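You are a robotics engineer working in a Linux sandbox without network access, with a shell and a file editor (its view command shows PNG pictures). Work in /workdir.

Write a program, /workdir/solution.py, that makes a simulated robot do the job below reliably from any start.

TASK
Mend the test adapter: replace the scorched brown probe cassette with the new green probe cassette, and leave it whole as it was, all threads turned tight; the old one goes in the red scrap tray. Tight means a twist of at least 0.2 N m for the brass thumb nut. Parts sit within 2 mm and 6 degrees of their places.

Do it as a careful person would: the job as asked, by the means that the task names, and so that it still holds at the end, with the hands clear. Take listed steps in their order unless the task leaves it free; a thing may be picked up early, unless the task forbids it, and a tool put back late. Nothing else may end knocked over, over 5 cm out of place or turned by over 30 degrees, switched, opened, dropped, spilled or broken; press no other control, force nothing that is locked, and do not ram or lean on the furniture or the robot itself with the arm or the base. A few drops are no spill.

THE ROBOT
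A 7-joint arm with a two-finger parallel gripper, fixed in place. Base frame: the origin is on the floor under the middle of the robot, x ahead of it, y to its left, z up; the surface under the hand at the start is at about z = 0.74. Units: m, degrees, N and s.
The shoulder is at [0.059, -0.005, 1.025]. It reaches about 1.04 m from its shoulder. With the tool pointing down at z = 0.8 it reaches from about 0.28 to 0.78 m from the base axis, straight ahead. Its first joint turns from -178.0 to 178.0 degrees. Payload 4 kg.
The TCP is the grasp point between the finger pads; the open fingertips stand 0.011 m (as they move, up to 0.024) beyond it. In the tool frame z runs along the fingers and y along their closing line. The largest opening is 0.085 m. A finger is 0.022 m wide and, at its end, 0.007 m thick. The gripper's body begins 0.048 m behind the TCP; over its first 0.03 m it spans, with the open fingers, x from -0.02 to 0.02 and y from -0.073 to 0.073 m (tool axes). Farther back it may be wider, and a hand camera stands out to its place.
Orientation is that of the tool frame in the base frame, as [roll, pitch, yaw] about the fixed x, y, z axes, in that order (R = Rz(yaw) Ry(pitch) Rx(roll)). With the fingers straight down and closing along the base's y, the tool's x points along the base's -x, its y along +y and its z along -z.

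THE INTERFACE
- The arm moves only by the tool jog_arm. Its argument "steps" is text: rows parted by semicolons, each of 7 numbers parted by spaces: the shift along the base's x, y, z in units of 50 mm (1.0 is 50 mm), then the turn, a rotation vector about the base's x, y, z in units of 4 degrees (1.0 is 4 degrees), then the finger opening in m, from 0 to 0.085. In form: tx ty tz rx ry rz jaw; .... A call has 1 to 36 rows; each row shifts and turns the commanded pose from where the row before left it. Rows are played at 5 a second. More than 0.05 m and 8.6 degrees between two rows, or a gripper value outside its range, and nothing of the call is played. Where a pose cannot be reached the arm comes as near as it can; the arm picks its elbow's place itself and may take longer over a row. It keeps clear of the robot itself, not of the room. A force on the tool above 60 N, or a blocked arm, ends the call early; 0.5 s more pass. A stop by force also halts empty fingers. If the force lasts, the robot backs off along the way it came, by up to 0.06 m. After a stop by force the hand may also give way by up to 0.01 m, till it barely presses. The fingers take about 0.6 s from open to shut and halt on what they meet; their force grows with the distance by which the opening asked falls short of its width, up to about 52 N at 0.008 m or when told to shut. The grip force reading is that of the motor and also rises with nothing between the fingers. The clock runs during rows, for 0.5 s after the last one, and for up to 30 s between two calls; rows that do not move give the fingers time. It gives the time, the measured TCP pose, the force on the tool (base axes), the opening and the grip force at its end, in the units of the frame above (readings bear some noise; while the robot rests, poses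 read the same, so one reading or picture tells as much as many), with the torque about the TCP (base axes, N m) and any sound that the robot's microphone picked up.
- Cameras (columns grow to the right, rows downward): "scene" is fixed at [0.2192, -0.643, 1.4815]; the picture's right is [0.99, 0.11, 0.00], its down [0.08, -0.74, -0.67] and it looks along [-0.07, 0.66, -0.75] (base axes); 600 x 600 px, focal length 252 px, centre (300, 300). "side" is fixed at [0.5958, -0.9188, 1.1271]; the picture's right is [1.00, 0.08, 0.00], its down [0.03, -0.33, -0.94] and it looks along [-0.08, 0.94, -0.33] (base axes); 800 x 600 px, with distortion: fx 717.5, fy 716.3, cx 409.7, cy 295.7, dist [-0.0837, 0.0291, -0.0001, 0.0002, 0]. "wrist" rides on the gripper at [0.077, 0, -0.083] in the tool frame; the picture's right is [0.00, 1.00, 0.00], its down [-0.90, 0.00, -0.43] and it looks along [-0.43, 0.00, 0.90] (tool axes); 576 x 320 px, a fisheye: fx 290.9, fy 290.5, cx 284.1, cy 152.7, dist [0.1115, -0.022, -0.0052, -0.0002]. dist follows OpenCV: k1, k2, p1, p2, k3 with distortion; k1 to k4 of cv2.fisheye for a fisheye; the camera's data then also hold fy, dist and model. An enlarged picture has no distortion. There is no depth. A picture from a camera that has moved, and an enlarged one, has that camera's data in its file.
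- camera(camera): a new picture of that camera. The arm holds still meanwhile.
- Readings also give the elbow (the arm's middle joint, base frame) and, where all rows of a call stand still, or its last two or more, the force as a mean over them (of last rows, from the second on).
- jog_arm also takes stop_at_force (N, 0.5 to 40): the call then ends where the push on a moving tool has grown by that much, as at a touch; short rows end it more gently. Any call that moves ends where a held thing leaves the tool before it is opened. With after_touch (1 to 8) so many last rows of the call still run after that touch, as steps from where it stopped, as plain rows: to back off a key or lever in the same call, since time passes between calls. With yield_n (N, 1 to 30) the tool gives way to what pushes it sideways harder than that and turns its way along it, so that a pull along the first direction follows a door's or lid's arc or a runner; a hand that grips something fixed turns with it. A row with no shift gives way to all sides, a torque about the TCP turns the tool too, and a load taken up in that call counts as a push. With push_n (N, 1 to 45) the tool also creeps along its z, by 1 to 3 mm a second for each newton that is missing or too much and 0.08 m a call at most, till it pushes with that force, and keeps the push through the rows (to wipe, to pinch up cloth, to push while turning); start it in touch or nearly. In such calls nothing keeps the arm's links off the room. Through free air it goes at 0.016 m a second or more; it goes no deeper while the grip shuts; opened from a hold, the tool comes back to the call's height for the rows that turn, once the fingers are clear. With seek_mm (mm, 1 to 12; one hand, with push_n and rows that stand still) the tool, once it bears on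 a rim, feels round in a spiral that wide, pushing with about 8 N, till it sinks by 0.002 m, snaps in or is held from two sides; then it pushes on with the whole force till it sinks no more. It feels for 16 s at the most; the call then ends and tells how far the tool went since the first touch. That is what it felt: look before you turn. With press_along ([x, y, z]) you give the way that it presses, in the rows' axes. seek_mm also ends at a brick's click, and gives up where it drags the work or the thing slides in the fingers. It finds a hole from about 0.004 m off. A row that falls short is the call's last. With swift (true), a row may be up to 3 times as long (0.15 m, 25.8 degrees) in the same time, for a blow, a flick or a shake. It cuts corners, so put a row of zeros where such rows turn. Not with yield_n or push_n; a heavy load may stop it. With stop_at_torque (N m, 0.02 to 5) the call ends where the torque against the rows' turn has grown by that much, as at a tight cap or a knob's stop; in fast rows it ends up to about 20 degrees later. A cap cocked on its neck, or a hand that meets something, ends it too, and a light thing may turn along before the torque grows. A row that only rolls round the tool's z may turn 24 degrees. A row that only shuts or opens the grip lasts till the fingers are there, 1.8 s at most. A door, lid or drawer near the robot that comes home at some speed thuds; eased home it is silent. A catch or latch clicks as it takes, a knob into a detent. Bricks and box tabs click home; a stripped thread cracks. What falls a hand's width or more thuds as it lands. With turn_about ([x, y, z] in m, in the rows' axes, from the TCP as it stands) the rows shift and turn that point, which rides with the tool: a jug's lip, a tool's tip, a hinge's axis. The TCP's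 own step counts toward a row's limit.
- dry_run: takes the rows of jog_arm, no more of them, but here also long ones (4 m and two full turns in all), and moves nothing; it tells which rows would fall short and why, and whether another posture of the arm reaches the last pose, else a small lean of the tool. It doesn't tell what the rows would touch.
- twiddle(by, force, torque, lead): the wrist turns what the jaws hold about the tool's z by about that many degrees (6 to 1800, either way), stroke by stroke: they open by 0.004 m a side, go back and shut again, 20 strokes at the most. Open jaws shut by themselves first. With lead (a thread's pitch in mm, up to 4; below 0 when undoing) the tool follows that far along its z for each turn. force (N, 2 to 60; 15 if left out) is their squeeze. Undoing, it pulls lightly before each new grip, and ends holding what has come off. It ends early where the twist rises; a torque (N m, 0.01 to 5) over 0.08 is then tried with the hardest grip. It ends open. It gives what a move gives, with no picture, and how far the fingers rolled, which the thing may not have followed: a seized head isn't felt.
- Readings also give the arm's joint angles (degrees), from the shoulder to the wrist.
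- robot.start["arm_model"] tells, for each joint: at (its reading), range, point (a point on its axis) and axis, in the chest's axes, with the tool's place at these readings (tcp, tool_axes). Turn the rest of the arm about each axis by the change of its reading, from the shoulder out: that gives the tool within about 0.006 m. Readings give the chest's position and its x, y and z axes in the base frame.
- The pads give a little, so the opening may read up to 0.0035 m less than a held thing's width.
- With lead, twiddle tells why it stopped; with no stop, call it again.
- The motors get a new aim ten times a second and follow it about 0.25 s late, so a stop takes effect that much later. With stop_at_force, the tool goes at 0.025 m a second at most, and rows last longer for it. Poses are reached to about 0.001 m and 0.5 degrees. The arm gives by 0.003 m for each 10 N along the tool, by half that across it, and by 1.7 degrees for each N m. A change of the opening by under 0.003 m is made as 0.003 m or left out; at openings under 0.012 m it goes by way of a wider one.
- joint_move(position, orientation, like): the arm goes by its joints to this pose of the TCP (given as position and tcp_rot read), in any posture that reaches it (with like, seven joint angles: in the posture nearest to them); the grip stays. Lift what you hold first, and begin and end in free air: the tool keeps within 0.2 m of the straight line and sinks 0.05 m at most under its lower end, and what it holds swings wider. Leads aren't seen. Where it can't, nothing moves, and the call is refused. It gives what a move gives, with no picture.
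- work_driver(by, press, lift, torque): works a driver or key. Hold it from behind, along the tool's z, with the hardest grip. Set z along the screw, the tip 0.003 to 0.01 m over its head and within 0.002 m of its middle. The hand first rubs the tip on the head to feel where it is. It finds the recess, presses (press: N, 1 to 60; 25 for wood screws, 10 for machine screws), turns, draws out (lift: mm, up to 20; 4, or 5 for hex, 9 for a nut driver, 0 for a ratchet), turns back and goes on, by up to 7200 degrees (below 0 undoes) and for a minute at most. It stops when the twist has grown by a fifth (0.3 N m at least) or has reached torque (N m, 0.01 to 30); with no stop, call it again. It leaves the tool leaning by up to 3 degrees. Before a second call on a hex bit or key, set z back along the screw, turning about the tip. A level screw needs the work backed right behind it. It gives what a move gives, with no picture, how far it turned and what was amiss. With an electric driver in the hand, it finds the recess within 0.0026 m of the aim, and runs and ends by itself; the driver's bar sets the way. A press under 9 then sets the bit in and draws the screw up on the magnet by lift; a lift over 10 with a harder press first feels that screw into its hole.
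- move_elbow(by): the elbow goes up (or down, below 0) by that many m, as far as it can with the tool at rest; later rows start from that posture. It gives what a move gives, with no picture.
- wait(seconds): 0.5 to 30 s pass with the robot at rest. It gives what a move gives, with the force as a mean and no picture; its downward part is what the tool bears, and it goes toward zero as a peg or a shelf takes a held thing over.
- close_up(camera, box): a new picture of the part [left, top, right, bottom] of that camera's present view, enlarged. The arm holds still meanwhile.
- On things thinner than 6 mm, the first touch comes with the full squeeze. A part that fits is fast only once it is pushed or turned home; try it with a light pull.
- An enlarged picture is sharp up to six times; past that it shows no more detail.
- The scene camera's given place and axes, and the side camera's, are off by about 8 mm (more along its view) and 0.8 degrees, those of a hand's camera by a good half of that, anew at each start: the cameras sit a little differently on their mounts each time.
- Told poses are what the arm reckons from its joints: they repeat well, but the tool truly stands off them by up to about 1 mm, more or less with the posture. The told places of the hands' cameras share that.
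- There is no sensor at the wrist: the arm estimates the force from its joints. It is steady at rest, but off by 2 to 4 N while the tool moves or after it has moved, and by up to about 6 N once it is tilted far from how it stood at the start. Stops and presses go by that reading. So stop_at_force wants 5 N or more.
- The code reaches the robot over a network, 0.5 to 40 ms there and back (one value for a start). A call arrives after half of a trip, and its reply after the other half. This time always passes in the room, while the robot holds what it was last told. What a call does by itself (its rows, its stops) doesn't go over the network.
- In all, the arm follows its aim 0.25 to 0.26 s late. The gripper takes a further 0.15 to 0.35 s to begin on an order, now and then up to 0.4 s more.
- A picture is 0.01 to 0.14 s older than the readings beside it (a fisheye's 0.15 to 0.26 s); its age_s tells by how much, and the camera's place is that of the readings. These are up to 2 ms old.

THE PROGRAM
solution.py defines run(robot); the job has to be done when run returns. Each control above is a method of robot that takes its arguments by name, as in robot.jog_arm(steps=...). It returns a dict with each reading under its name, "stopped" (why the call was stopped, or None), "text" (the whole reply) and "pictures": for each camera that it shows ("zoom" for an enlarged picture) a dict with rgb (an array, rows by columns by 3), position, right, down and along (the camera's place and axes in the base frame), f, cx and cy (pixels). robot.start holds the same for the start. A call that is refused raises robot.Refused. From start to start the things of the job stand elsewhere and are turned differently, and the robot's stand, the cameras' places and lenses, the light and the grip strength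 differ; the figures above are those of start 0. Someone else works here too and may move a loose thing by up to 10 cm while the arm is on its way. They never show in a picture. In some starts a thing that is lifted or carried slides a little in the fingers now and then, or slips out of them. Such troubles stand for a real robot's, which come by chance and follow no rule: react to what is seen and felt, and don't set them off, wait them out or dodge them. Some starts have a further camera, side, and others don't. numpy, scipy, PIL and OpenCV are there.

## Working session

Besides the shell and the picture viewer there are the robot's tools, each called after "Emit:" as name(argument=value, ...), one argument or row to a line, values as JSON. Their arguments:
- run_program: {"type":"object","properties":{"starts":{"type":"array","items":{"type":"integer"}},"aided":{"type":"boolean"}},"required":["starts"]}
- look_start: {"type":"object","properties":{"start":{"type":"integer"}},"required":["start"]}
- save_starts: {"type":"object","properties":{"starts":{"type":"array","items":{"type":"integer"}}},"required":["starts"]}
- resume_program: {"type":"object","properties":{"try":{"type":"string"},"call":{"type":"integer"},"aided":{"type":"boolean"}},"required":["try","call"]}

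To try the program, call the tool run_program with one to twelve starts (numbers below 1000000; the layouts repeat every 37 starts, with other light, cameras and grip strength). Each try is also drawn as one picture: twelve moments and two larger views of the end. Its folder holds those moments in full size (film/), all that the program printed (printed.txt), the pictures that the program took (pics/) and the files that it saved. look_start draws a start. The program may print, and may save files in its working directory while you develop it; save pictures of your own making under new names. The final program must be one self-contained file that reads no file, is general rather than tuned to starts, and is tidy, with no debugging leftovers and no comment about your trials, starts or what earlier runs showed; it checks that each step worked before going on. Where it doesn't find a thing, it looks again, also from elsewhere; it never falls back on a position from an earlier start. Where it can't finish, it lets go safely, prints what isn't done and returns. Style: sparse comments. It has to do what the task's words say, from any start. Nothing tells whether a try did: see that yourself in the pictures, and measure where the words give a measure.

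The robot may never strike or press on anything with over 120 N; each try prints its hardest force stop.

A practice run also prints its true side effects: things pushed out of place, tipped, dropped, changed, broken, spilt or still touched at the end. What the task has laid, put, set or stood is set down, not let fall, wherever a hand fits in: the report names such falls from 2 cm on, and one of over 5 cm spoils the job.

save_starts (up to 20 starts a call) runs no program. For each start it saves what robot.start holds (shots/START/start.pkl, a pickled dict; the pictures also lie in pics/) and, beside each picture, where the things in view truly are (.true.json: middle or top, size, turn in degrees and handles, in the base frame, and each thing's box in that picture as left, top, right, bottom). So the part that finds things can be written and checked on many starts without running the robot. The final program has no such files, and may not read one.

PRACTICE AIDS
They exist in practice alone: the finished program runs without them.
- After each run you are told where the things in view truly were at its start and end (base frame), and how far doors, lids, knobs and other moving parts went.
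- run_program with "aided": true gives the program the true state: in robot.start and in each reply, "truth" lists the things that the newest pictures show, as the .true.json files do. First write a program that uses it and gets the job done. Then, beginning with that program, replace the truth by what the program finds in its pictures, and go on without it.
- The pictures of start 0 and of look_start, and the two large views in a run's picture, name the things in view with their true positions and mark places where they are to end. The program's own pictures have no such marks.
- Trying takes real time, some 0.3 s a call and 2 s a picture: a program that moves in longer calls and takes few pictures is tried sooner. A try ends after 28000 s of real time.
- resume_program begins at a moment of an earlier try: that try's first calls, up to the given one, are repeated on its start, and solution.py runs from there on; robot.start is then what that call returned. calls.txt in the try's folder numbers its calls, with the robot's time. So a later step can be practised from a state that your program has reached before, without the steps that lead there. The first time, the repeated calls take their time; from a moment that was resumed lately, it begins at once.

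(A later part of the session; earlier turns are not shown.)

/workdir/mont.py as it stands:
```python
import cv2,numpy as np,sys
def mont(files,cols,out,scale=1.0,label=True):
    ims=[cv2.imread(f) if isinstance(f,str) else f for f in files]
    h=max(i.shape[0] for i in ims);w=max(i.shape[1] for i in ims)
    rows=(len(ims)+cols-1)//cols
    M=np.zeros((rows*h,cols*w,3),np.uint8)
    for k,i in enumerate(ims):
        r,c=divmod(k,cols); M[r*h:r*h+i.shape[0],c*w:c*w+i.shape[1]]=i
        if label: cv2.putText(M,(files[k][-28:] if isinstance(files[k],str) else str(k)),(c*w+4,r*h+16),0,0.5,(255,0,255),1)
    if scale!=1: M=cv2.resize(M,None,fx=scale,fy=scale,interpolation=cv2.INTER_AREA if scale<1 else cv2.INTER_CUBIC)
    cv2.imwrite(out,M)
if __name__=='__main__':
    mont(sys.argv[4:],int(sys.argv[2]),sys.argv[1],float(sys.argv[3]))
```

Emit:
run_program(
  starts=[0],
  aided=true,
)

```text
start 0: the program ran to its end; ended at 212 s after 30 calls; force stops 0; side effects: adapter nut is still touched; picture: runs/004_start0/film.png
truly, at the start (base frame, m): grey test adapter middle [0.509, -0.082, 0.778], turned -70.0 degrees; green probe cassette middle [0.44, 0.126, 0.755], turned 58.0 degrees; blue clamping frame middle [0.51, -0.082, 0.799], turned -70.0 degrees; brass thumb nut middle [0.487, -0.02, 0.812], turned -70.0 degrees; brass thumb nut middle [0.533, -0.144, 0.812], turned -70.0 degrees; scorched brown probe cassette middle [0.51, -0.082, 0.789], turned -70.0 degrees; red scrap tray top [0.575, -0.34, 0.744], turned -90.0 degrees
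truly, at the end (base frame, m): grey test adapter middle [0.509, -0.082, 0.778], turned -70.0 degrees; green probe cassette middle [0.44, 0.126, 0.755], turned 58.0 degrees; blue clamping frame middle [0.51, -0.082, 0.799], turned -70.0 degrees; brass thumb nut middle [0.487, -0.02, 0.823], turned -46.0 degrees; brass thumb nut middle [0.533, -0.144, 0.812], turned -70.0 degrees; scorched brown probe cassette middle [0.51, -0.082, 0.789], turned -70.0 degrees; red scrap tray top [0.575, -0.34, 0.744], turned -90.0 degrees; red scrap tray middle [0.575, -0.34, 0.755], turned -90.0 degrees; leaflet middle [0.838, -0.167, 0.873], turned -71.0 degrees
.1, -16.1, 56.0, -46.3] None []
go [ 0.5253 -0.0691  0.9   ] -> [0.5251, -0.0697, 0.9007] [-179.8, -0.2, -139.9] [-3.0, 0.2, -0.8] 0.0853 [20.3, 35.4, 45.4, 95.6, -27.8, 60.9, -106.3] None []
go [ 0.487 -0.02   0.87 ] -> [0.4867, -0.0193, 0.8695] [179.6, -0.1, -0.3] [-2.9, -1.0, -0.7] 0.0454 [2.4, 28.1, 6.9, 105.5, -4.0, 46.5, 6.2] None []
go [ 0.487 -0.02   0.831] -> [0.4874, -0.02, 0.8309] [179.7, 0.0, -0.4] [-1.8, -1.4, 1.5] 0.0454 [1.8, 32.2, 6.4, 107.7, -4.7, 40.3, 6.7] None []
time: 93.3
position: [0.4878, -0.0199, 0.8333]
tcp_rot: [179.8, 0.3, -150.5]
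force: [0.2, -1.5, 0.0]
mean force: [0.05, -1.42, -0.1]
torque: [0.17, -0.22, -0.05]
gripper_width: 0.0367
finger_force: 0.0
joint angles: [-39.0, 47.2, -58.2, 106.1, 48.7, 55.7, 168.3]
elbow: [0.292, -0.1979, 1.315]
chest position: [-0.0, -0.0001, 1.0249]
chest axes: [[1.0, 0.0, 0.0], [0.0, 1.0, 0.0], [0.0, 0.0, 1.0]]
fingers rolled: -930.0
strokes: 6
dict_keys(['stopped', 'text', 'time', 'position', 'tcp_rot', 'force', 'mean force', 'torque', 'gripper_width', 'finger_force', 'joint angles', 'elbow', 'chest position', 'chest axes', 'fingers rolled', 'strokes', 'truth', 'pictures'])
time: 161.9
position: [0.4874, -0.0201, 0.8355]
tcp_rot: [179.6, 0.0, -151.2]
force: [-1.6, 0.6, 0.6]
mean force: [-1.18, 1.01, 0.49]
torque: [-0.12, -0.3, -0.1]
gripper_width: 0.036
finger_force: 0.1
joint angles: [-38.8, 46.9, -57.9, 105.6, 47.7, 56.0, 168.6]
elbow: [0.2912, -0.1969, 1.3162]
chest position: [-0.0, -0.0001, 1.0249]
chest axes: [[1.0, 0.0, 0.0], [0.0, 1.0, 0.0], [0.0, 0.0, 1.0]]
fingers rolled: -720.0
strokes: 5
dict_keys(['stopped', 'text', 'time', 'position', 'tcp_rot', 'force', 'mean force', 'torque', 'gripper_width', 'finger_force', 'joint angles', 'elbow', 'chest position', 'chest axes', 'fingers rolled', 'strokes', 'truth', 'pictures'])
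time: 212.0
position: [0.4871, -0.0205, 0.841]
tcp_rot: [179.9, -0.5, -151.5]
force: [-2.2, -0.4, 0.6]
torque: [0.02, -0.42, 0.04]
gripper_width: 0.0241
finger_force: 51.8
joint angles: [-39.8, 48.0, -61.0, 105.1, 49.4, 58.9, 166.5]
elbow: [0.2922, -0.204, 1.311]
chest position: [-0.0, -0.0001, 1.0249]
chest axes: [[1.0, 0.0, 0.0], [0.0, 1.0, 0.0], [0.0, 0.0, 1.0]]
fingers rolled: -540.0
strokes: 4
stopped: it has come off its thread and is still held
dict_keys(['stopped', 'text', 'time', 'position', 'tcp_rot', 'force', 'torque', 'gripper_width', 'finger_force', 'joint angles', 'elbow', 'chest position', 'chest axes', 'fingers rolled', 'strokes', 'truth', 'pictures'])
```

```bash
cd /workdir; d=runs/004_start0; head -32 $d/printed.txt; cat $d/calls.txt; ls $d $d/pics | head -80;  python3 mont.py tmp/a.png 3 1 $(ls $d/pics/*zoom*.png); python3 mont.py tmp/b.png 3 1 $(ls $d/pics/*wrist*.png)
```

```text
go [ 0.51  -0.082  0.95 ] -> [0.5102, -0.0822, 0.9495] [-179.8, 0.0, 109.7] [-1.9, 0.3, 1.3] 0.0853 [-23.6, 27.0, -19.6, 91.7, 9.9, 63.2, 111.2] None []
time: 2.4
position: [0.5102, -0.0822, 0.9495]
tcp_rot: [-179.8, 0.0, 109.7]
force: [-1.9, 0.3, 1.3]
torque: [-0.23, -0.37, 0.01]
gripper_width: 0.0853
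finger_force: 0.1
joint angles: [-23.6, 27.0, -19.6, 91.7, 9.9, 63.2, 111.2]
elbow: [0.2311, -0.0811, 1.4009]
joints allow a turn about the tool's z of: [350.0, -110.0]
chest position: [-0.0, -0.0001, 1.0249]
chest axes: [[1.0, 0.0, 0.0], [0.0, 1.0, 0.0], [0.0, 0.0, 1.0]]
go [ 0.5168 -0.1008  0.9   ] -> [0.5161, -0.1006, 0.9004] [179.8, -0.2, 110.5] [-1.7, 0.1, 0.8] 0.0853 [-25.3, 31.4, -18.9, 94.7, 11.4, 55.7, 113.0] None []
go [ 0.4912 -0.0888  0.9   ] -> [0.4906, -0.0882, 0.9003] [-179.8, 0.0, 19.6] [-1.8, -0.5, 0.9] 0.0853 [-9.2, 26.8, 3.7, 100.6, -2.2, 52.8, 33.5] None []
go [ 0.5032 -0.0632  0.9   ] -> [0.5033, -0.0631, 0.9004] [179.6, 0.5, -69.7] [-2.6, -1.7, -0.1] 0.0853 [10.3, 29.4, 27.5, 99.1, -16.1, 56.0, -46.3] None []
go [ 0.5253 -0.0691  0.9   ] -> [0.5251, -0.0697, 0.9007] [-179.8, -0.2, -139.9] [-3.0, 0.2, -0.8] 0.0853 [20.3, 35.4, 45.4, 95.6, -27.8, 60.9, -106.3] None []
go [ 0.487 -0.02   0.87 ] -> [0.4867, -0.0193, 0.8695] [179.6, -0.1, -0.3] [-2.9, -1.0, -0.7] 0.0454 [2.4, 28.1, 6.9, 105.5, -4.0, 46.5, 6.2] None []
go [ 0.487 -0.02   0.831] -> [0.4874, -0.02, 0.8309] [179.7, 0.0, -0.4] [-1.8, -1.4, 1.5] 0.0454 [1.8, 32.2, 6.4, 107.7, -4.7, 40.3, 6.7] None []
time: 93.3
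position: [0.4878, -0.0199, 0.8333]
tcp_rot: [179.8, 0.3, -150.5]
force: [0.2, -1.5, 0.0]
mean force: [0.05, -1.42, -0.1]
torque: [0.17, -0.22, -0.05]
gripper_width: 0.0367
finger_force: 0.0
joint angles: [-39.0, 47.2, -58.2, 106.1, 48.7, 55.7, 168.3]
elbow: [0.292, -0.1979, 1.315]
chest position: [-0.0, -0.0001, 1.0249]
chest axes: [[1.0, 0.0, 0.0], [0.0, 1.0, 0.0], [0.0, 0.0, 1.0]]
fingers rolled: -930.0
1 2.4 s jog_arm
2 3.3 s jog_arm
3 3.3 s camera
4 3.3 s close_up
5 6.3 s jog_arm
6 6.3 s camera
7 6.3 s close_up
8 9.2 s jog_arm
9 9.2 s camera
10 9.2 s close_up
11 11.6 s jog_arm
12 11.6 s camera
13 11.6 s close_up
14 15.7 s jog_arm
15 15.7 s camera
16 15.8 s close_up
17 17.1 s jog_arm
18 17.1 s camera
19 17.1 s close_up
20 17.1 s camera
21 93.3 s twiddle
22 93.3 s camera
23 93.3 s close_up
24 161.9 s twiddle
25 161.9 s camera
26 161.9 s close_up
27 212.0 s twiddle
28 212.0 s camera
29 212.0 s close_up
30 212.0 s camera
runs/004_start0:
calls.txt
film
film.png
pics
printed.txt
shots.pkl
solution.py

runs/004_start0/pics:
000_scene.json
000_scene.png
000_side.json
000_side.png
000_wrist.json
000_wrist.png
003_wrist.json
003_wrist.png
004_zoom.json
004_zoom.png
007_wrist.json
007_wrist.png
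008_zoom.json
008_zoom.png
010_wrist.json
010_wrist.png
011_zoom.json
011_zoom.png
014_wrist.json
014_wrist.png
015_zoom.json
015_zoom.png
017_wrist.json
017_wrist.png
018_zoom.json
018_zoom.png
021_wrist.json
021_wrist.png
022_zoom.json
022_zoom.png
023_side.json
023_side.png
026_wrist.json
026_wrist.png
027_zoom.json
027_zoom.png
030_wrist.json
030_wrist.png
031_zoom.json
031_zoom.png
034_wrist.json
034_wrist.png
035_zoom.json
035_zoom.png
036_side.json
036_side.png
```

View /workdir/tmp/a.png

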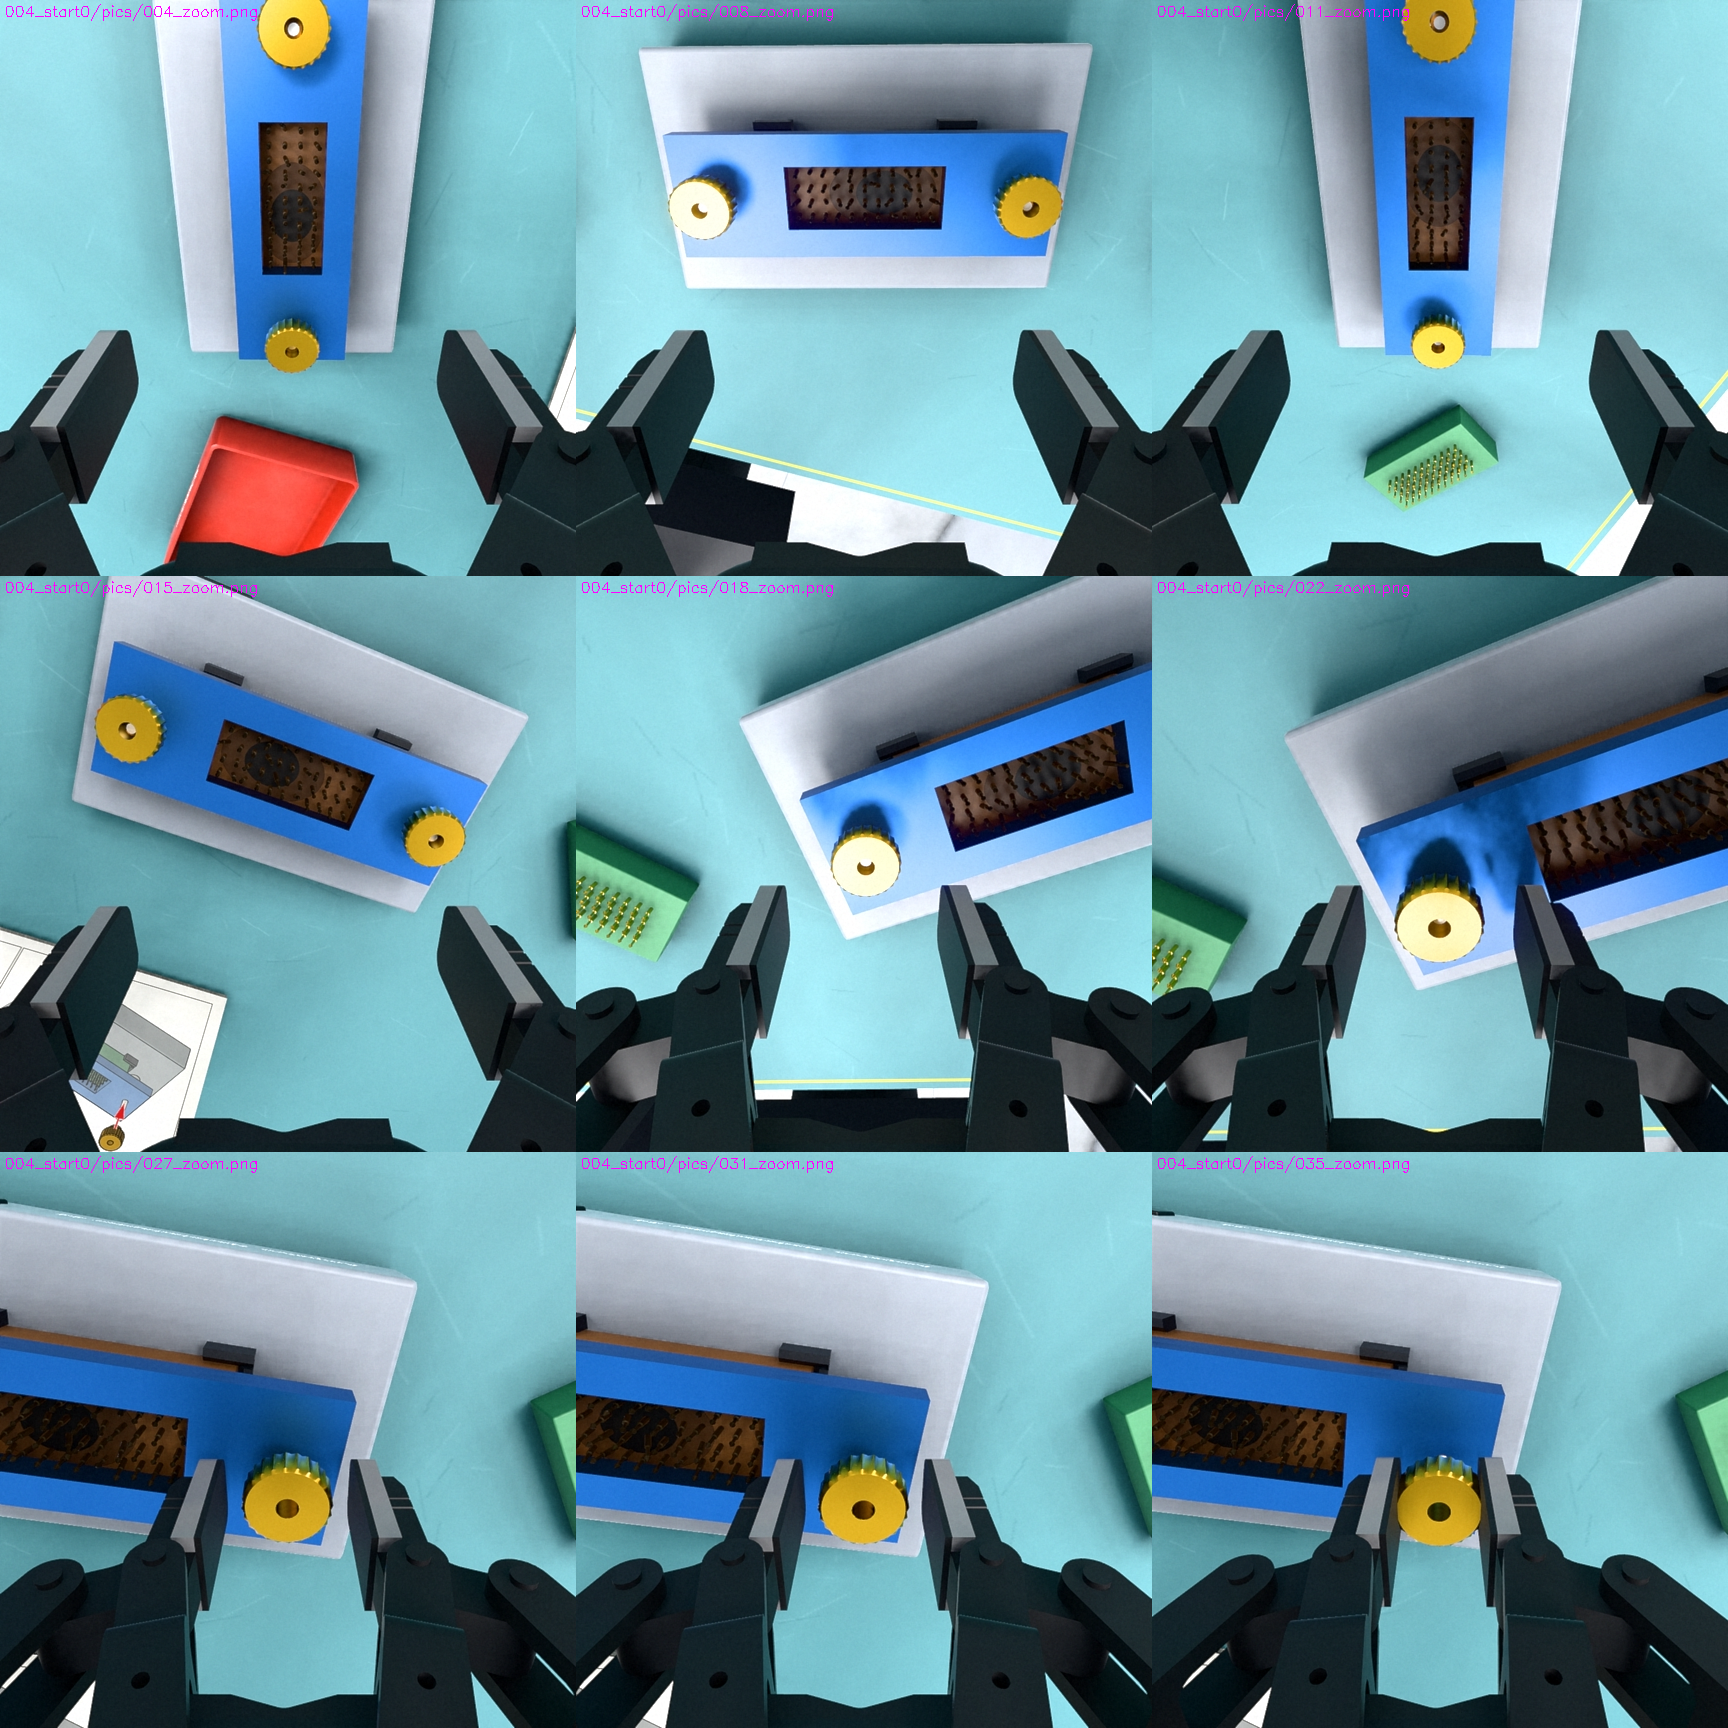

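View /workdir/runs/004_start0/film.png

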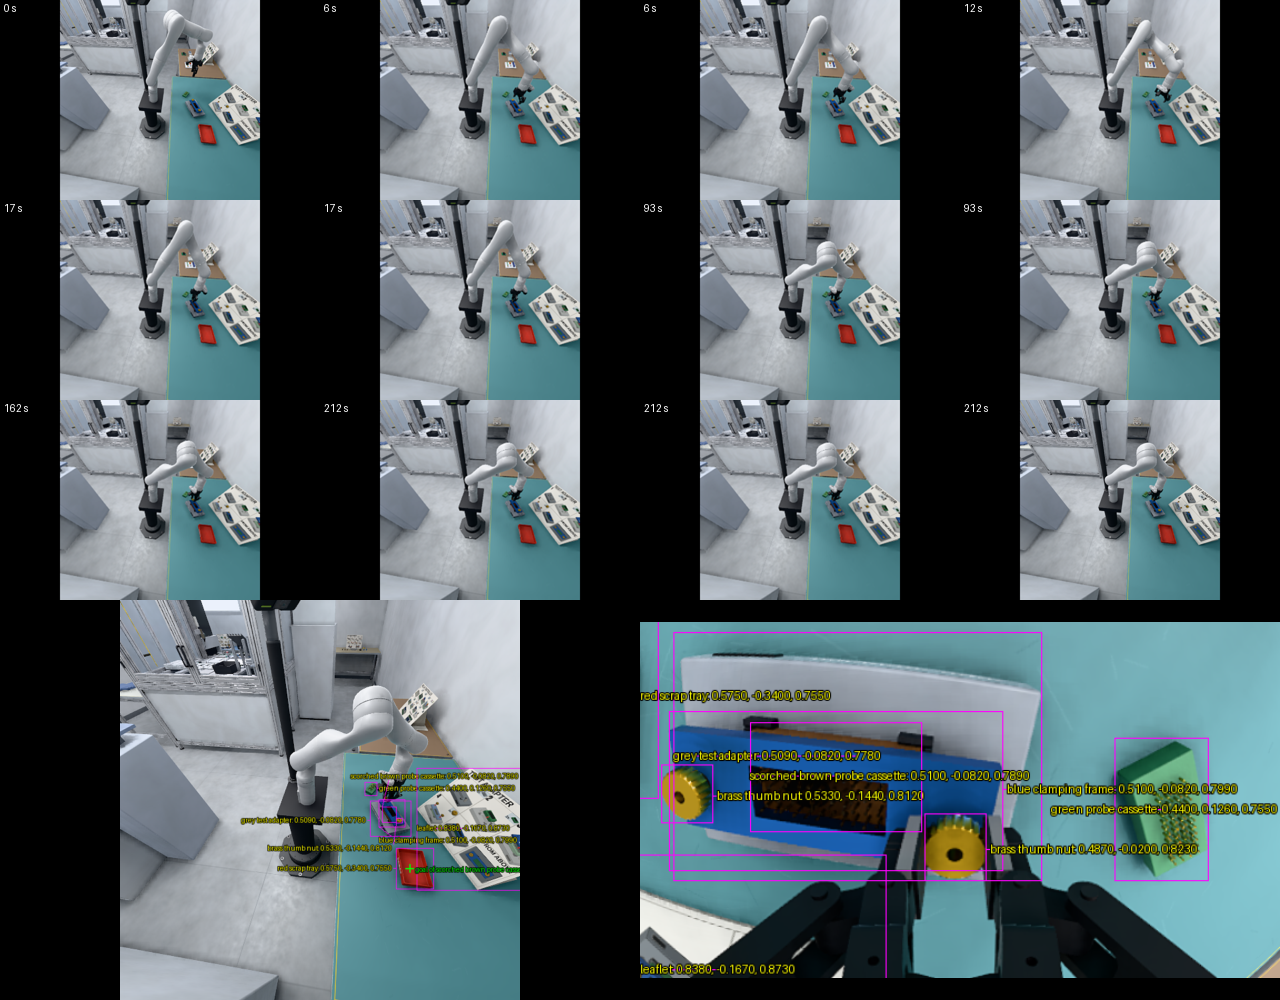

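```bash
cd /workdir; cat > solution.py <<'E'
import numpy as np, cv2, pickle
from scipy.spatial.transform import Rotation as Rot
def down(yaw): return Rot.from_euler('xyz',[180,0,yaw],degrees=True).as_matrix()
class Arm:
    def __init__(s,robot):
        s.r=robot; s.take(robot.start); s.jaw=0.0
    def take(s,r):
        s.last=r; s.p=np.array(r['position']); s.R=Rot.from_euler('xyz',r['tcp_rot'],degrees=True).as_matrix(); s.q=r['joint angles']
        return r
    def raw(s,steps,**kw):
        r=s.take(s.r.jog_arm(steps=steps,**kw))
        print('raw',steps[:60],'->',r['time'],r['position'],r['tcp_rot'],r['force'],r['torque'],r['gripper_width'],r['finger_force'],r['joint angles'],r['stopped'])
def run(robot):
    a=Arm(robot)
    a.raw('0 0 0.4 0 0 0 0; 0 0 0.4 0 0 0 0')
    for k in range(3): a.raw('0 0 0 0 0 0 0')
    for k in range(5): a.raw('0.006 0 0 0 0 0 0')
    for k in range(5): a.raw('-0.006 0 0 0 0 0 0')
    for k in range(4): a.raw('0 0.01 0 0 0 0 0')
    for k in range(4): a.raw('0 0 0 0.05 0 0 0')
    for k in range(3):
        a.raw('0.5 0 0 0 0 0 0;0.5 0 0 0 0 0 0')
        a.raw('-0.5 0 0 0 0 0 0;-0.5 0 0 0 0 0 0')
    for k in range(3):
        a.raw('0.5 0 0 0 0 0 0;0.5 0 0 0 0 0 0;0 0 0 0 0 0 0;0 0 0 0 0 0 0')
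        a.raw('-0.5 0 0 0 0 0 0;-0.5 0 0 0 0 0 0;0 0 0 0 0 0 0;0 0 0 0 0 0 0')
    for k in range(3):
        a.raw('0 0 0 0 0 2 0;'*18+'0 0 0 0 0 0 0')
        a.raw('0 0 0 0 0 -2 0;'*18+'0 0 0 0 0 0 0')
    print(robot.move_elbow(by=0.3)['text'])
    print(robot.dry_run(steps='10 0 0 0 0 0 0')['text'])
    print(robot.dry_run(steps='10 0 0 0 0 0 0'))
    print(robot.dry_run(steps='1 0 0 0 0 0 0'))
E
```

```text
(no output)
```

Emit:
resume_program(
  try="004_start0",
  call=27,
  aided=true,
)

```text
start 0: the program ran to its end; ended at 269 s after 44 calls; force stops 0; side effects: adapter nut is still touched; picture: runs/005_start0/film.png
truly, at the start (base frame, m): grey test adapter middle [0.509, -0.082, 0.778], turned -70.0 degrees; green probe cassette middle [0.44, 0.126, 0.755], turned 58.0 degrees; blue clamping frame middle [0.51, -0.082, 0.799], turned -70.0 degrees; brass thumb nut middle [0.487, -0.02, 0.812], turned -70.0 degrees; brass thumb nut middle [0.533, -0.144, 0.812], turned -70.0 degrees; scorched brown probe cassette middle [0.51, -0.082, 0.789], turned -70.0 degrees; red scrap tray top [0.575, -0.34, 0.744], turned -90.0 degrees
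truly, at the end (base frame, m): grey test adapter middle [0.509, -0.082, 0.778], turned -70.0 degrees; green probe cassette middle [0.44, 0.126, 0.755], turned 58.0 degrees; blue clamping frame middle [0.51, -0.082, 0.799], turned -70.0 degrees; brass thumb nut middle [0.487, -0.018, 0.867], turned -157.0 degrees; brass thumb nut middle [0.533, -0.144, 0.812], turned -70.0 degrees; scorched brown probe cassette middle [0.51, -0.082, 0.789], turned -70.0 degrees; red scrap tray top [0.575, -0.34, 0.744], turned -90.0 degrees; red scrap tray middle [0.575, -0.34, 0.755], turned -90.0 degrees; leaflet middle [0.838, -0.167, 0.873], turned -71.0 degrees
re': [0.44, 0.126, 0.755], 'size': [0.09, 0.048, 0.031], 'yaw': 58.0, 'tilt': 0, 'foot_top_z': [0.74, 0.771]}, {'name': 'blue clamping frame', 'centre': [0.51, -0.082, 0.799], 'size': [0.164, 0.054, 0.01], 'yaw': -70.0, 'tilt': 0, 'foot_top_z': [0.794, 0.804]}, {'name': 'brass thumb nut', 'centre': [0.487, -0.018, 0.867], 'size': [0.025, 0.025, 0.016], 'yaw': -157.0, 'tilt': 1, 'foot_top_z': [0.859, 0.875]}, {'name': 'brass thumb nut', 'centre': [0.533, -0.144, 0.812], 'size': [0.025, 0.025, 0.016], 'yaw': -70.0, 'tilt': 0, 'foot_top_z': [0.804, 0.82]}, {'name': 'scorched brown probe cassette', 'centre': [0.51, -0.082, 0.789], 'size': [0.09, 0.048, 0.031], 'yaw': -70.0, 'tilt': 0, 'foot_top_z': [0.774, 0.805]}, {'name': 'red scrap tray', 'top': [0.575, -0.34, 0.744], 'size': [0.14, 0.1], 'yaw': -90.0}, {'name': 'red scrap tray', 'centre': [0.575, -0.34, 0.755], 'size': [0.15, 0.11, 0.03], 'yaw': -90.0, 'tilt': 0, 'foot_top_z': [0.74, 0.77]}, {'name': 'leaflet', 'centre': [0.838, -0.167, 0.873], 'size': [0.42, 0.193, 0.265], 'yaw': -71.0, 'tilt': 0, 'foot_top_z': [0.74, 1.005]}], 'pictures': {}}
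{'stopped': None, 'text': 'every row is in reach', 'every row is in reach': '', 'truth': [{'name': 'grey test adapter', 'centre': [0.509, -0.082, 0.778], 'size': [0.2, 0.122, 0.075], 'yaw': -70.0, 'tilt': 0, 'foot_top_z': [0.74, 0.815]}, {'name': 'green probe cassette', 'centre': [0.44, 0.126, 0.755], 'size': [0.09, 0.048, 0.031], 'yaw': 58.0, 'tilt': 0, 'foot_top_z': [0.74, 0.771]}, {'name': 'blue clamping frame', 'centre': [0.51, -0.082, 0.799], 'size': [0.164, 0.054, 0.01], 'yaw': -70.0, 'tilt': 0, 'foot_top_z': [0.794, 0.804]}, {'name': 'brass thumb nut', 'centre': [0.487, -0.018, 0.867], 'size': [0.025, 0.025, 0.016], 'yaw': -157.0, 'tilt': 1, 'foot_top_z': [0.859, 0.875]}, {'name': 'brass thumb nut', 'centre': [0.533, -0.144, 0.812], 'size': [0.025, 0.025, 0.016], 'yaw': -70.0, 'tilt': 0, 'foot_top_z': [0.804, 0.82]}, {'name': 'scorched brown probe cassette', 'centre': [0.51, -0.082, 0.789], 'size': [0.09, 0.048, 0.031], 'yaw': -70.0, 'tilt': 0, 'foot_top_z': [0.774, 0.805]}, {'name': 'red scrap tray', 'top': [0.575, -0.34, 0.744], 'size': [0.14, 0.1], 'yaw': -90.0}, {'name': 'red scrap tray', 'centre': [0.575, -0.34, 0.755], 'size': [0.15, 0.11, 0.03], 'yaw': -90.0, 'tilt': 0, 'foot_top_z': [0.74, 0.77]}, {'name': 'leaflet', 'centre': [0.838, -0.167, 0.873], 'size': [0.42, 0.193, 0.265], 'yaw': -71.0, 'tilt': 0, 'foot_top_z': [0.74, 1.005]}], 'pictures': {}}
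```

```bash
cd /workdir; d=$(ls -d runs/* | tail -1); cat $d/printed.txt
```

```text
raw 0 0 0.4 0 0 0 0; 0 0 0.4 0 0 0 0 -> 212.9 [0.4868, -0.0202, 0.8816] [179.9, -0.4, -151.5] [-1.9, 0.9, 0.2] [0.0, -0.23, -0.07] 0.0241 52.3 [-42.3, 45.7, -66.2, 102.4, 46.4, 64.8, 168.5] None
raw 0 0 0 0 0 0 0 -> 213.6 [0.4869, -0.0201, 0.8811] [179.9, -0.5, -151.5] [-2.2, 1.1, 0.1] [-0.03, -0.27, -0.06] 0.0241 51.7 [-42.3, 45.8, -66.2, 102.5, 46.4, 64.7, 168.5] None
raw 0 0 0 0 0 0 0 -> 214.3 [0.4869, -0.0201, 0.8811] [179.9, -0.5, -151.5] [-2.2, 1.1, 0.1] [-0.03, -0.27, -0.06] 0.0241 51.6 [-42.3, 45.8, -66.2, 102.5, 46.4, 64.7, 168.5] None
raw 0 0 0 0 0 0 0 -> 215.0 [0.4869, -0.0201, 0.8811] [179.9, -0.4, -151.5] [-2.0, 1.1, -0.1] [-0.04, -0.25, -0.06] 0.0241 51.4 [-42.3, 45.8, -66.2, 102.5, 46.4, 64.7, 168.5] None
raw 0.006 0 0 0 0 0 0 -> 215.7 [0.4869, -0.0201, 0.8811] [179.9, -0.4, -151.5] [-2.0, 1.1, -0.1] [-0.04, -0.25, -0.06] 0.0241 51.9 [-42.3, 45.8, -66.2, 102.5, 46.4, 64.7, 168.5] None
raw 0.006 0 0 0 0 0 0 -> 216.5 [0.4879, -0.02, 0.8808] [179.9, -0.5, -151.5] [-3.7, 1.5, 0.3] [-0.15, -0.45, -0.07] 0.0241 51.5 [-42.1, 45.9, -66.1, 102.3, 46.4, 64.9, 168.6] None
raw 0.006 0 0 0 0 0 0 -> 217.2 [0.4875, -0.0201, 0.8809] [179.9, -0.4, -151.5] [-3.7, 0.4, 0.5] [-0.01, -0.44, -0.08] 0.0241 51.8 [-42.2, 45.8, -66.1, 102.4, 46.4, 64.8, 168.6] None
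raw 0.006 0 0 0 0 0 0 -> 217.9 [0.4885, -0.0201, 0.881] [179.9, -0.5, -151.5] [-3.4, 1.3, 0.5] [-0.06, -0.48, -0.14] 0.0241 51.7 [-42.1, 45.9, -66.1, 102.1, 46.4, 64.9, 168.6] None
raw 0.006 0 0 0 0 0 0 -> 218.6 [0.4884, -0.0201, 0.881] [179.9, -0.5, -151.5] [-3.5, 1.2, 0.5] [-0.05, -0.48, -0.14] 0.0241 51.6 [-42.1, 45.9, -66.1, 102.2, 46.5, 64.9, 168.6] None
raw -0.006 0 0 0 0 0 0 -> 219.3 [0.4885, -0.0201, 0.8811] [179.9, -0.4, -151.5] [-3.5, 1.1, 0.4] [-0.05, -0.47, -0.14] 0.0241 52.1 [-42.1, 45.9, -66.1, 102.2, 46.5, 64.9, 168.6] None
raw -0.006 0 0 0 0 0 0 -> 220.1 [0.4884, -0.0201, 0.881] [179.9, -0.5, -151.5] [-3.4, 1.2, 0.6] [-0.06, -0.47, -0.14] 0.0241 51.4 [-42.1, 45.9, -66.1, 102.2, 46.5, 64.9, 168.6] None
raw -0.006 0 0 0 0 0 0 -> 220.8 [0.4877, -0.0203, 0.8809] [179.9, -0.4, -151.5] [-2.1, 0.0, 0.7] [0.1, -0.3, -0.04] 0.0241 52.4 [-42.2, 45.8, -66.1, 102.4, 46.5, 64.8, 168.5] None
raw -0.006 0 0 0 0 0 0 -> 221.5 [0.4877, -0.0203, 0.8808] [179.9, -0.5, -151.5] [-2.3, 0.0, 0.4] [0.11, -0.34, -0.05] 0.0241 51.8 [-42.2, 45.8, -66.1, 102.4, 46.5, 64.8, 168.5] None
raw -0.006 0 0 0 0 0 0 -> 222.2 [0.4877, -0.0203, 0.8808] [179.9, -0.4, -151.5] [-2.2, 0.0, 0.7] [0.1, -0.32, -0.05] 0.0241 51.1 [-42.2, 45.8, -66.1, 102.4, 46.5, 64.8, 168.5] None
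raw 0 0.01 0 0 0 0 0 -> 222.9 [0.4877, -0.0203, 0.8808] [179.9, -0.4, -151.5] [-2.2, -0.1, 0.6] [0.12, -0.33, -0.04] 0.0241 51.7 [-42.2, 45.8, -66.1, 102.4, 46.5, 64.8, 168.5] None
raw 0 0.01 0 0 0 0 0 -> 223.6 [0.4874, -0.0192, 0.8819] [179.9, -0.4, -151.5] [-1.9, 0.1, -1.1] [0.06, -0.28, -0.04] 0.0241 51.9 [-42.1, 45.7, -66.2, 102.3, 46.4, 64.9, 168.5] None
raw 0 0.01 0 0 0 0 0 -> 224.4 [0.4874, -0.0192, 0.8818] [179.9, -0.4, -151.5] [-1.8, 0.2, -1.3] [0.06, -0.27, -0.04] 0.0241 51.9 [-42.1, 45.7, -66.2, 102.3, 46.4, 64.9, 168.5] None
raw 0 0.01 0 0 0 0 0 -> 225.1 [0.4871, -0.018, 0.8814] [179.9, -0.5, -151.5] [-2.7, 0.7, -1.2] [-0.04, -0.41, -0.01] 0.0241 51.4 [-42.0, 45.7, -66.2, 102.4, 46.3, 64.8, 168.3] None
raw 0 0 0 0.05 0 0 0 -> 225.8 [0.4872, -0.0181, 0.8815] [179.9, -0.4, -151.5] [-2.8, 0.7, -1.2] [-0.04, -0.42, -0.01] 0.0241 51.8 [-42.0, 45.7, -66.2, 102.4, 46.3, 64.8, 168.3] None
raw 0 0 0 0.05 0 0 0 -> 226.5 [0.4872, -0.0182, 0.8814] [179.4, -0.2, -151.5] [-1.9, 0.2, -1.3] [-0.01, -0.27, 0.0] 0.0241 51.8 [-42.4, 45.9, -66.4, 102.3, 46.1, 64.7, 168.7] None
raw 0 0 0 0.05 0 0 0 -> 227.2 [0.4872, -0.0182, 0.8814] [179.4, -0.3, -151.5] [-2.2, 0.1, -1.1] [-0.01, -0.31, 0.0] 0.0241 51.5 [-42.4, 45.9, -66.4, 102.3, 46.1, 64.7, 168.7] None
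raw 0 0 0 0.05 0 0 0 -> 227.9 [0.4872, -0.0183, 0.8812] [178.9, -0.1, -151.5] [-0.4, 0.7, 0.8] [-0.01, -0.08, -0.02] 0.0241 51.4 [-42.8, 46.1, -66.6, 102.2, 45.9, 64.6, 169.2] None
raw 0.5 0 0 0 0 0 0;0.5 0 0 0 0 0 0 -> 229.0 [0.5368, -0.0178, 0.881] [179.0, -0.1, -151.5] [-3.3, 0.0, -1.4] [0.08, -0.57, 0.02] 0.0241 51.6 [-37.8, 50.1, -64.2, 92.4, 46.7, 68.8, 172.1] None
raw -0.5 0 0 0 0 0 0;-0.5 0 0 0 0 0 0 -> 229.9 [0.4865, -0.0188, 0.8812] [179.0, 0.0, -151.6] [-2.3, -0.7, 1.2] [0.03, -0.4, 0.04] 0.0241 51.6 [-44.0, 48.2, -70.0, 102.4, 48.6, 66.7, 166.7] None
raw 0.5 0 0 0 0 0 0;0.5 0 0 0 0 0 0 -> 231.0 [0.5367, -0.0181, 0.8808] [179.0, -0.1, -151.5] [-1.1, -0.6, -1.0] [0.1, -0.34, 0.2] 0.0241 51.6 [-38.8, 52.0, -67.4, 92.4, 49.3, 70.8, 170.1] None
raw -0.5 0 0 0 0 0 0;-0.5 0 0 0 0 0 0 -> 231.9 [0.4866, -0.0177, 0.8816] [179.0, 0.0, -151.6] [0.9, -0.3, 0.5] [0.12, 0.06, 0.06] 0.0241 51.5 [-43.8, 48.0, -69.7, 102.4, 48.3, 66.4, 166.9] None
raw 0.5 0 0 0 0 0 0;0.5 0 0 0 0 0 0 -> 232.8 [0.5364, -0.018, 0.8806] [178.9, -0.2, -151.5] [-3.5, 1.1, 0.8] [-0.18, -0.61, -0.06] 0.0241 52.3 [-38.7, 51.8, -67.1, 92.4, 49.0, 70.6, 170.3] None
raw -0.5 0 0 0 0 0 0;-0.5 0 0 0 0 0 0 -> 233.8 [0.4865, -0.0182, 0.8815] [179.0, 0.0, -151.6] [0.2, -0.4, -0.2] [0.03, -0.09, -0.01] 0.0241 51.5 [-44.0, 48.2, -70.1, 102.4, 48.6, 66.7, 166.5] None
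raw 0.5 0 0 0 0 0 0;0.5 0 0 0 0 0 0;0 0 0 0 0 0 0;0 0 0 0 0 0 0 -> 235.1 [0.5368, -0.0186, 0.8809] [179.0, -0.1, -151.5] [-0.5, -0.3, -0.1] [0.0, -0.06, -0.09] 0.0241 52.2 [-39.0, 52.0, -67.5, 92.4, 49.4, 70.8, 170.1] None
raw -0.5 0 0 0 0 0 0;-0.5 0 0 0 0 0 0;0 0 0 0 0 0 0;0 0 0 0 0 0  -> 236.4 [0.4866, -0.0179, 0.8813] [179.2, 0.0, -151.5] [0.4, -0.6, -0.6] [0.06, 0.16, 0.02] 0.0241 51.7 [-43.8, 48.0, -69.7, 102.5, 48.5, 66.4, 166.7] None
raw 0.5 0 0 0 0 0 0;0.5 0 0 0 0 0 0;0 0 0 0 0 0 0;0 0 0 0 0 0 0 -> 237.7 [0.5367, -0.0183, 0.881] [179.2, 0.0, -151.5] [-4.3, 0.3, -0.4] [-0.11, -0.47, 0.14] 0.0241 51.6 [-38.8, 51.7, -67.2, 92.6, 49.2, 70.5, 170.1] None
raw -0.5 0 0 0 0 0 0;-0.5 0 0 0 0 0 0;0 0 0 0 0 0 0;0 0 0 0 0 0  -> 239.0 [0.4868, -0.0184, 0.8808] [179.2, 0.0, -151.5] [-1.8, -1.9, -1.7] [0.17, -0.44, 0.02] 0.0241 51.7 [-43.7, 47.8, -69.3, 102.5, 48.3, 66.2, 167.0] None
raw 0.5 0 0 0 0 0 0;0.5 0 0 0 0 0 0;0 0 0 0 0 0 0;0 0 0 0 0 0 0 -> 240.3 [0.537, -0.018, 0.8814] [179.2, 0.0, -151.5] [-2.6, 0.2, -0.7] [-0.38, -0.49, -0.14] 0.0241 51.6 [-38.7, 51.5, -66.9, 92.6, 48.9, 70.2, 170.3] None
raw -0.5 0 0 0 0 0 0;-0.5 0 0 0 0 0 0;0 0 0 0 0 0 0;0 0 0 0 0 0  -> 241.7 [0.4866, -0.0182, 0.8815] [179.1, 0.0, -151.5] [1.0, 0.2, -1.9] [0.08, 0.07, 0.03] 0.0241 51.6 [-43.9, 48.2, -70.1, 102.5, 48.7, 66.7, 166.5] None
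raw 0 0 0 0 0 2 0;0 0 0 0 0 2 0;0 0 0 0 0 2 0;0 0 0 0 0 2 0;0 0  -> 243.5 [0.4869, -0.0181, 0.8811] [179.4, 0.0, -117.9] [-1.1, -1.1, -1.1] [0.07, -0.16, -0.06] 0.0241 51.9 [-38.4, 88.7, -118.5, 102.5, 81.2, 117.4, 175.5] None
raw 0 0 0 0 0 -2 0;0 0 0 0 0 -2 0;0 0 0 0 0 -2 0;0 0 0 0 0 -2 0; -> 247.8 [0.4862, -0.0179, 0.881] [179.4, 0.0, 98.1] [-1.2, 0.7, -0.8] [0.0, -0.3, 0.06] 0.0241 51.9 [-46.4, 63.1, -89.4, 103.6, 64.3, 83.0, 42.6] None
raw 0 0 0 0 0 2 0;0 0 0 0 0 2 0;0 0 0 0 0 2 0;0 0 0 0 0 2 0;0 0  -> 252.5 [0.4863, -0.0179, 0.8808] [179.3, -0.1, -118.1] [-0.4, 0.4, 2.1] [-0.14, -0.2, -0.06] 0.0241 51.3 [-38.4, 88.6, -118.3, 102.5, 81.1, 117.3, 175.2] None
raw 0 0 0 0 0 -2 0;0 0 0 0 0 -2 0;0 0 0 0 0 -2 0;0 0 0 0 0 -2 0; -> 256.8 [0.4863, -0.0183, 0.8819] [179.2, -0.2, 98.2] [-2.5, -1.8, -0.5] [0.14, -0.26, 0.08] 0.0241 52.3 [-46.7, 62.5, -89.0, 103.7, 63.9, 82.2, 43.1] None
raw 0 0 0 0 0 2 0;0 0 0 0 0 2 0;0 0 0 0 0 2 0;0 0 0 0 0 2 0;0 0  -> 261.4 [0.4867, -0.0182, 0.8811] [179.4, -0.1, -118.2] [-1.7, 0.9, 0.8] [-0.24, -0.5, 0.08] 0.0241 51.4 [-38.5, 88.6, -118.4, 102.5, 81.1, 117.3, 175.1] None
raw 0 0 0 0 0 -2 0;0 0 0 0 0 -2 0;0 0 0 0 0 -2 0;0 0 0 0 0 -2 0; -> 265.7 [0.4866, -0.0175, 0.8812] [179.2, 0.1, 98.2] [-2.4, 0.9, -0.7] [-0.26, -0.37, -0.17] 0.0241 51.9 [-46.4, 62.9, -89.3, 103.7, 64.4, 82.8, 42.6] None
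time: 268.9
position: [0.4864, -0.0176, 0.8815]
tcp_rot: [179.2, 0.1, 98.2]
force: [-1.2, 0.6, -0.6]
torque: [-0.36, -0.26, 0.16]
gripper_width: 0.0241
finger_force: 51.7
joint angles: [-14.4, 27.9, -16.7, 104.8, 10.5, 47.9, 90.8]
elbow: [0.2482, -0.0543, 1.3969]
out of reach, approached as far as the arm can: row 1
chest position: [-0.0, -0.0001, 1.0249]
chest axes: [[1.0, 0.0, 0.0], [0.0, 1.0, 0.0], [0.0, 0.0, 1.0]]
would fall short: row 1 (row 1: joint 4 at its end (1 is at the shoulder); short by 0.206 m and 0.0 degrees; no clear posture reaches the last pose from here)
{'stopped': None, 'text': 'would fall short: row 1 (row 1: joint 4 at its end (1 is at the shoulder); short by 0.206 m and 0.0 degrees; no clear posture reaches the last pose from here)', 'would fall short': 'row 1 (row 1: joint 4 at its end (1 is at the shoulder); short by 0.206 m and 0.0 degrees; no clear posture reaches the last pose from here)', 'truth': [{'name': 'grey test adapter', 'centre': [0.509, -0.082, 0.778], 'size': [0.2, 0.122, 0.075], 'yaw': -70.0, 'tilt': 0, 'foot_top_z': [0.74, 0.815]}, {'name': 'green probe cassette', 'centre': [0.44, 0.126, 0.755], 'size': [0.09, 0.048, 0.031], 'yaw': 58.0, 'tilt': 0, 'foot_top_z': [0.74, 0.771]}, {'name': 'blue clamping frame', 'centre': [0.51, -0.082, 0.799], 'size': [0.164, 0.054, 0.01], 'yaw': -70.0, 'tilt': 0, 'foot_top_z': [0.794, 0.804]}, {'name': 'brass thumb nut', 'centre': [0.487, -0.018, 0.867], 'size': [0.025, 0.025, 0.016], 'yaw': -157.0, 'tilt': 1, 'foot_top_z': [0.859, 0.875]}, {'name': 'brass thumb nut', 'centre': [0.533, -0.144, 0.812], 'size': [0.025, 0.025, 0.016], 'yaw': -70.0, 'tilt': 0, 'foot_top_z': [0.804, 0.82]}, {'name': 'scorched brown probe cassette', 'centre': [0.51, -0.082, 0.789], 'size': [0.09, 0.048, 0.031], 'yaw':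 -70.0, 'tilt': 0, 'foot_top_z': [0.774, 0.805]}, {'name': 'red scrap tray', 'top': [0.575, -0.34, 0.744], 'size': [0.14, 0.1], 'yaw': -90.0}, {'name': 'red scrap tray', 'centre': [0.575, -0.34, 0.755], 'size': [0.15, 0.11, 0.03], 'yaw': -90.0, 'tilt': 0, 'foot_top_z': [0.74, 0.77]}, {'name': 'leaflet', 'centre': [0.838, -0.167, 0.873], 'size': [0.42, 0.193, 0.265], 'yaw': -71.0, 'tilt': 0, 'foot_top_z': [0.74, 1.005]}], 'pictures': {}}
{'stopped': None, 'text': 'every row is in reach', 'every row is in reach': '', 'truth': [{'name': 'grey test adapter', 'centre': [0.509, -0.082, 0.778], 'size': [0.2, 0.122, 0.075], 'yaw': -70.0, 'tilt': 0, 'foot_top_z': [0.74, 0.815]}, {'name': 'green probe cassette', 'centre': [0.44, 0.126, 0.755], 'size': [0.09, 0.048, 0.031], 'yaw': 58.0, 'tilt': 0, 'foot_top_z': [0.74, 0.771]}, {'name': 'blue clamping frame', 'centre': [0.51, -0.082, 0.799], 'size': [0.164, 0.054, 0.01], 'yaw': -70.0, 'tilt': 0, 'foot_top_z': [0.794, 0.804]}, {'name': 'brass thumb nut', 'centre': [0.487, -0.018, 0.867], 'size': [0.025, 0.025, 0.016], 'yaw': -157.0, 'tilt': 1, 'foot_top_z': [0.859, 0.875]}, {'name': 'brass thumb nut', 'centre': [0.533, -0.144, 0.812], 'size': [0.025, 0.025, 0.016], 'yaw': -70.0, 'tilt': 0, 'foot_top_z': [0.804, 0.82]}, {'name': 'scorched brown probe cassette', 'centre': [0.51, -0.082, 0.789], 'size': [0.09, 0.048, 0.031], 'yaw': -70.0, 'tilt': 0, 'foot_top_z': [0.774, 0.805]}, {'name': 'red scrap tray', 'top': [0.575, -0.34, 0.744], 'size': [0.14, 0.1], 'yaw': -90.0}, {'name': 'red scrap tray', 'centre': [0.575, -0.34, 0.755], 'size': [0.15, 0.11, 0.03], 'yaw': -90.0, 'tilt': 0, 'foot_top_z': [0.74, 0.77]}, {'name': 'leaflet', 'centre': [0.838, -0.167, 0.873], 'size': [0.42, 0.193, 0.265], 'yaw': -71.0, 'tilt': 0, 'foot_top_z': [0.74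, 1.005]}], 'pictures': {}}
```

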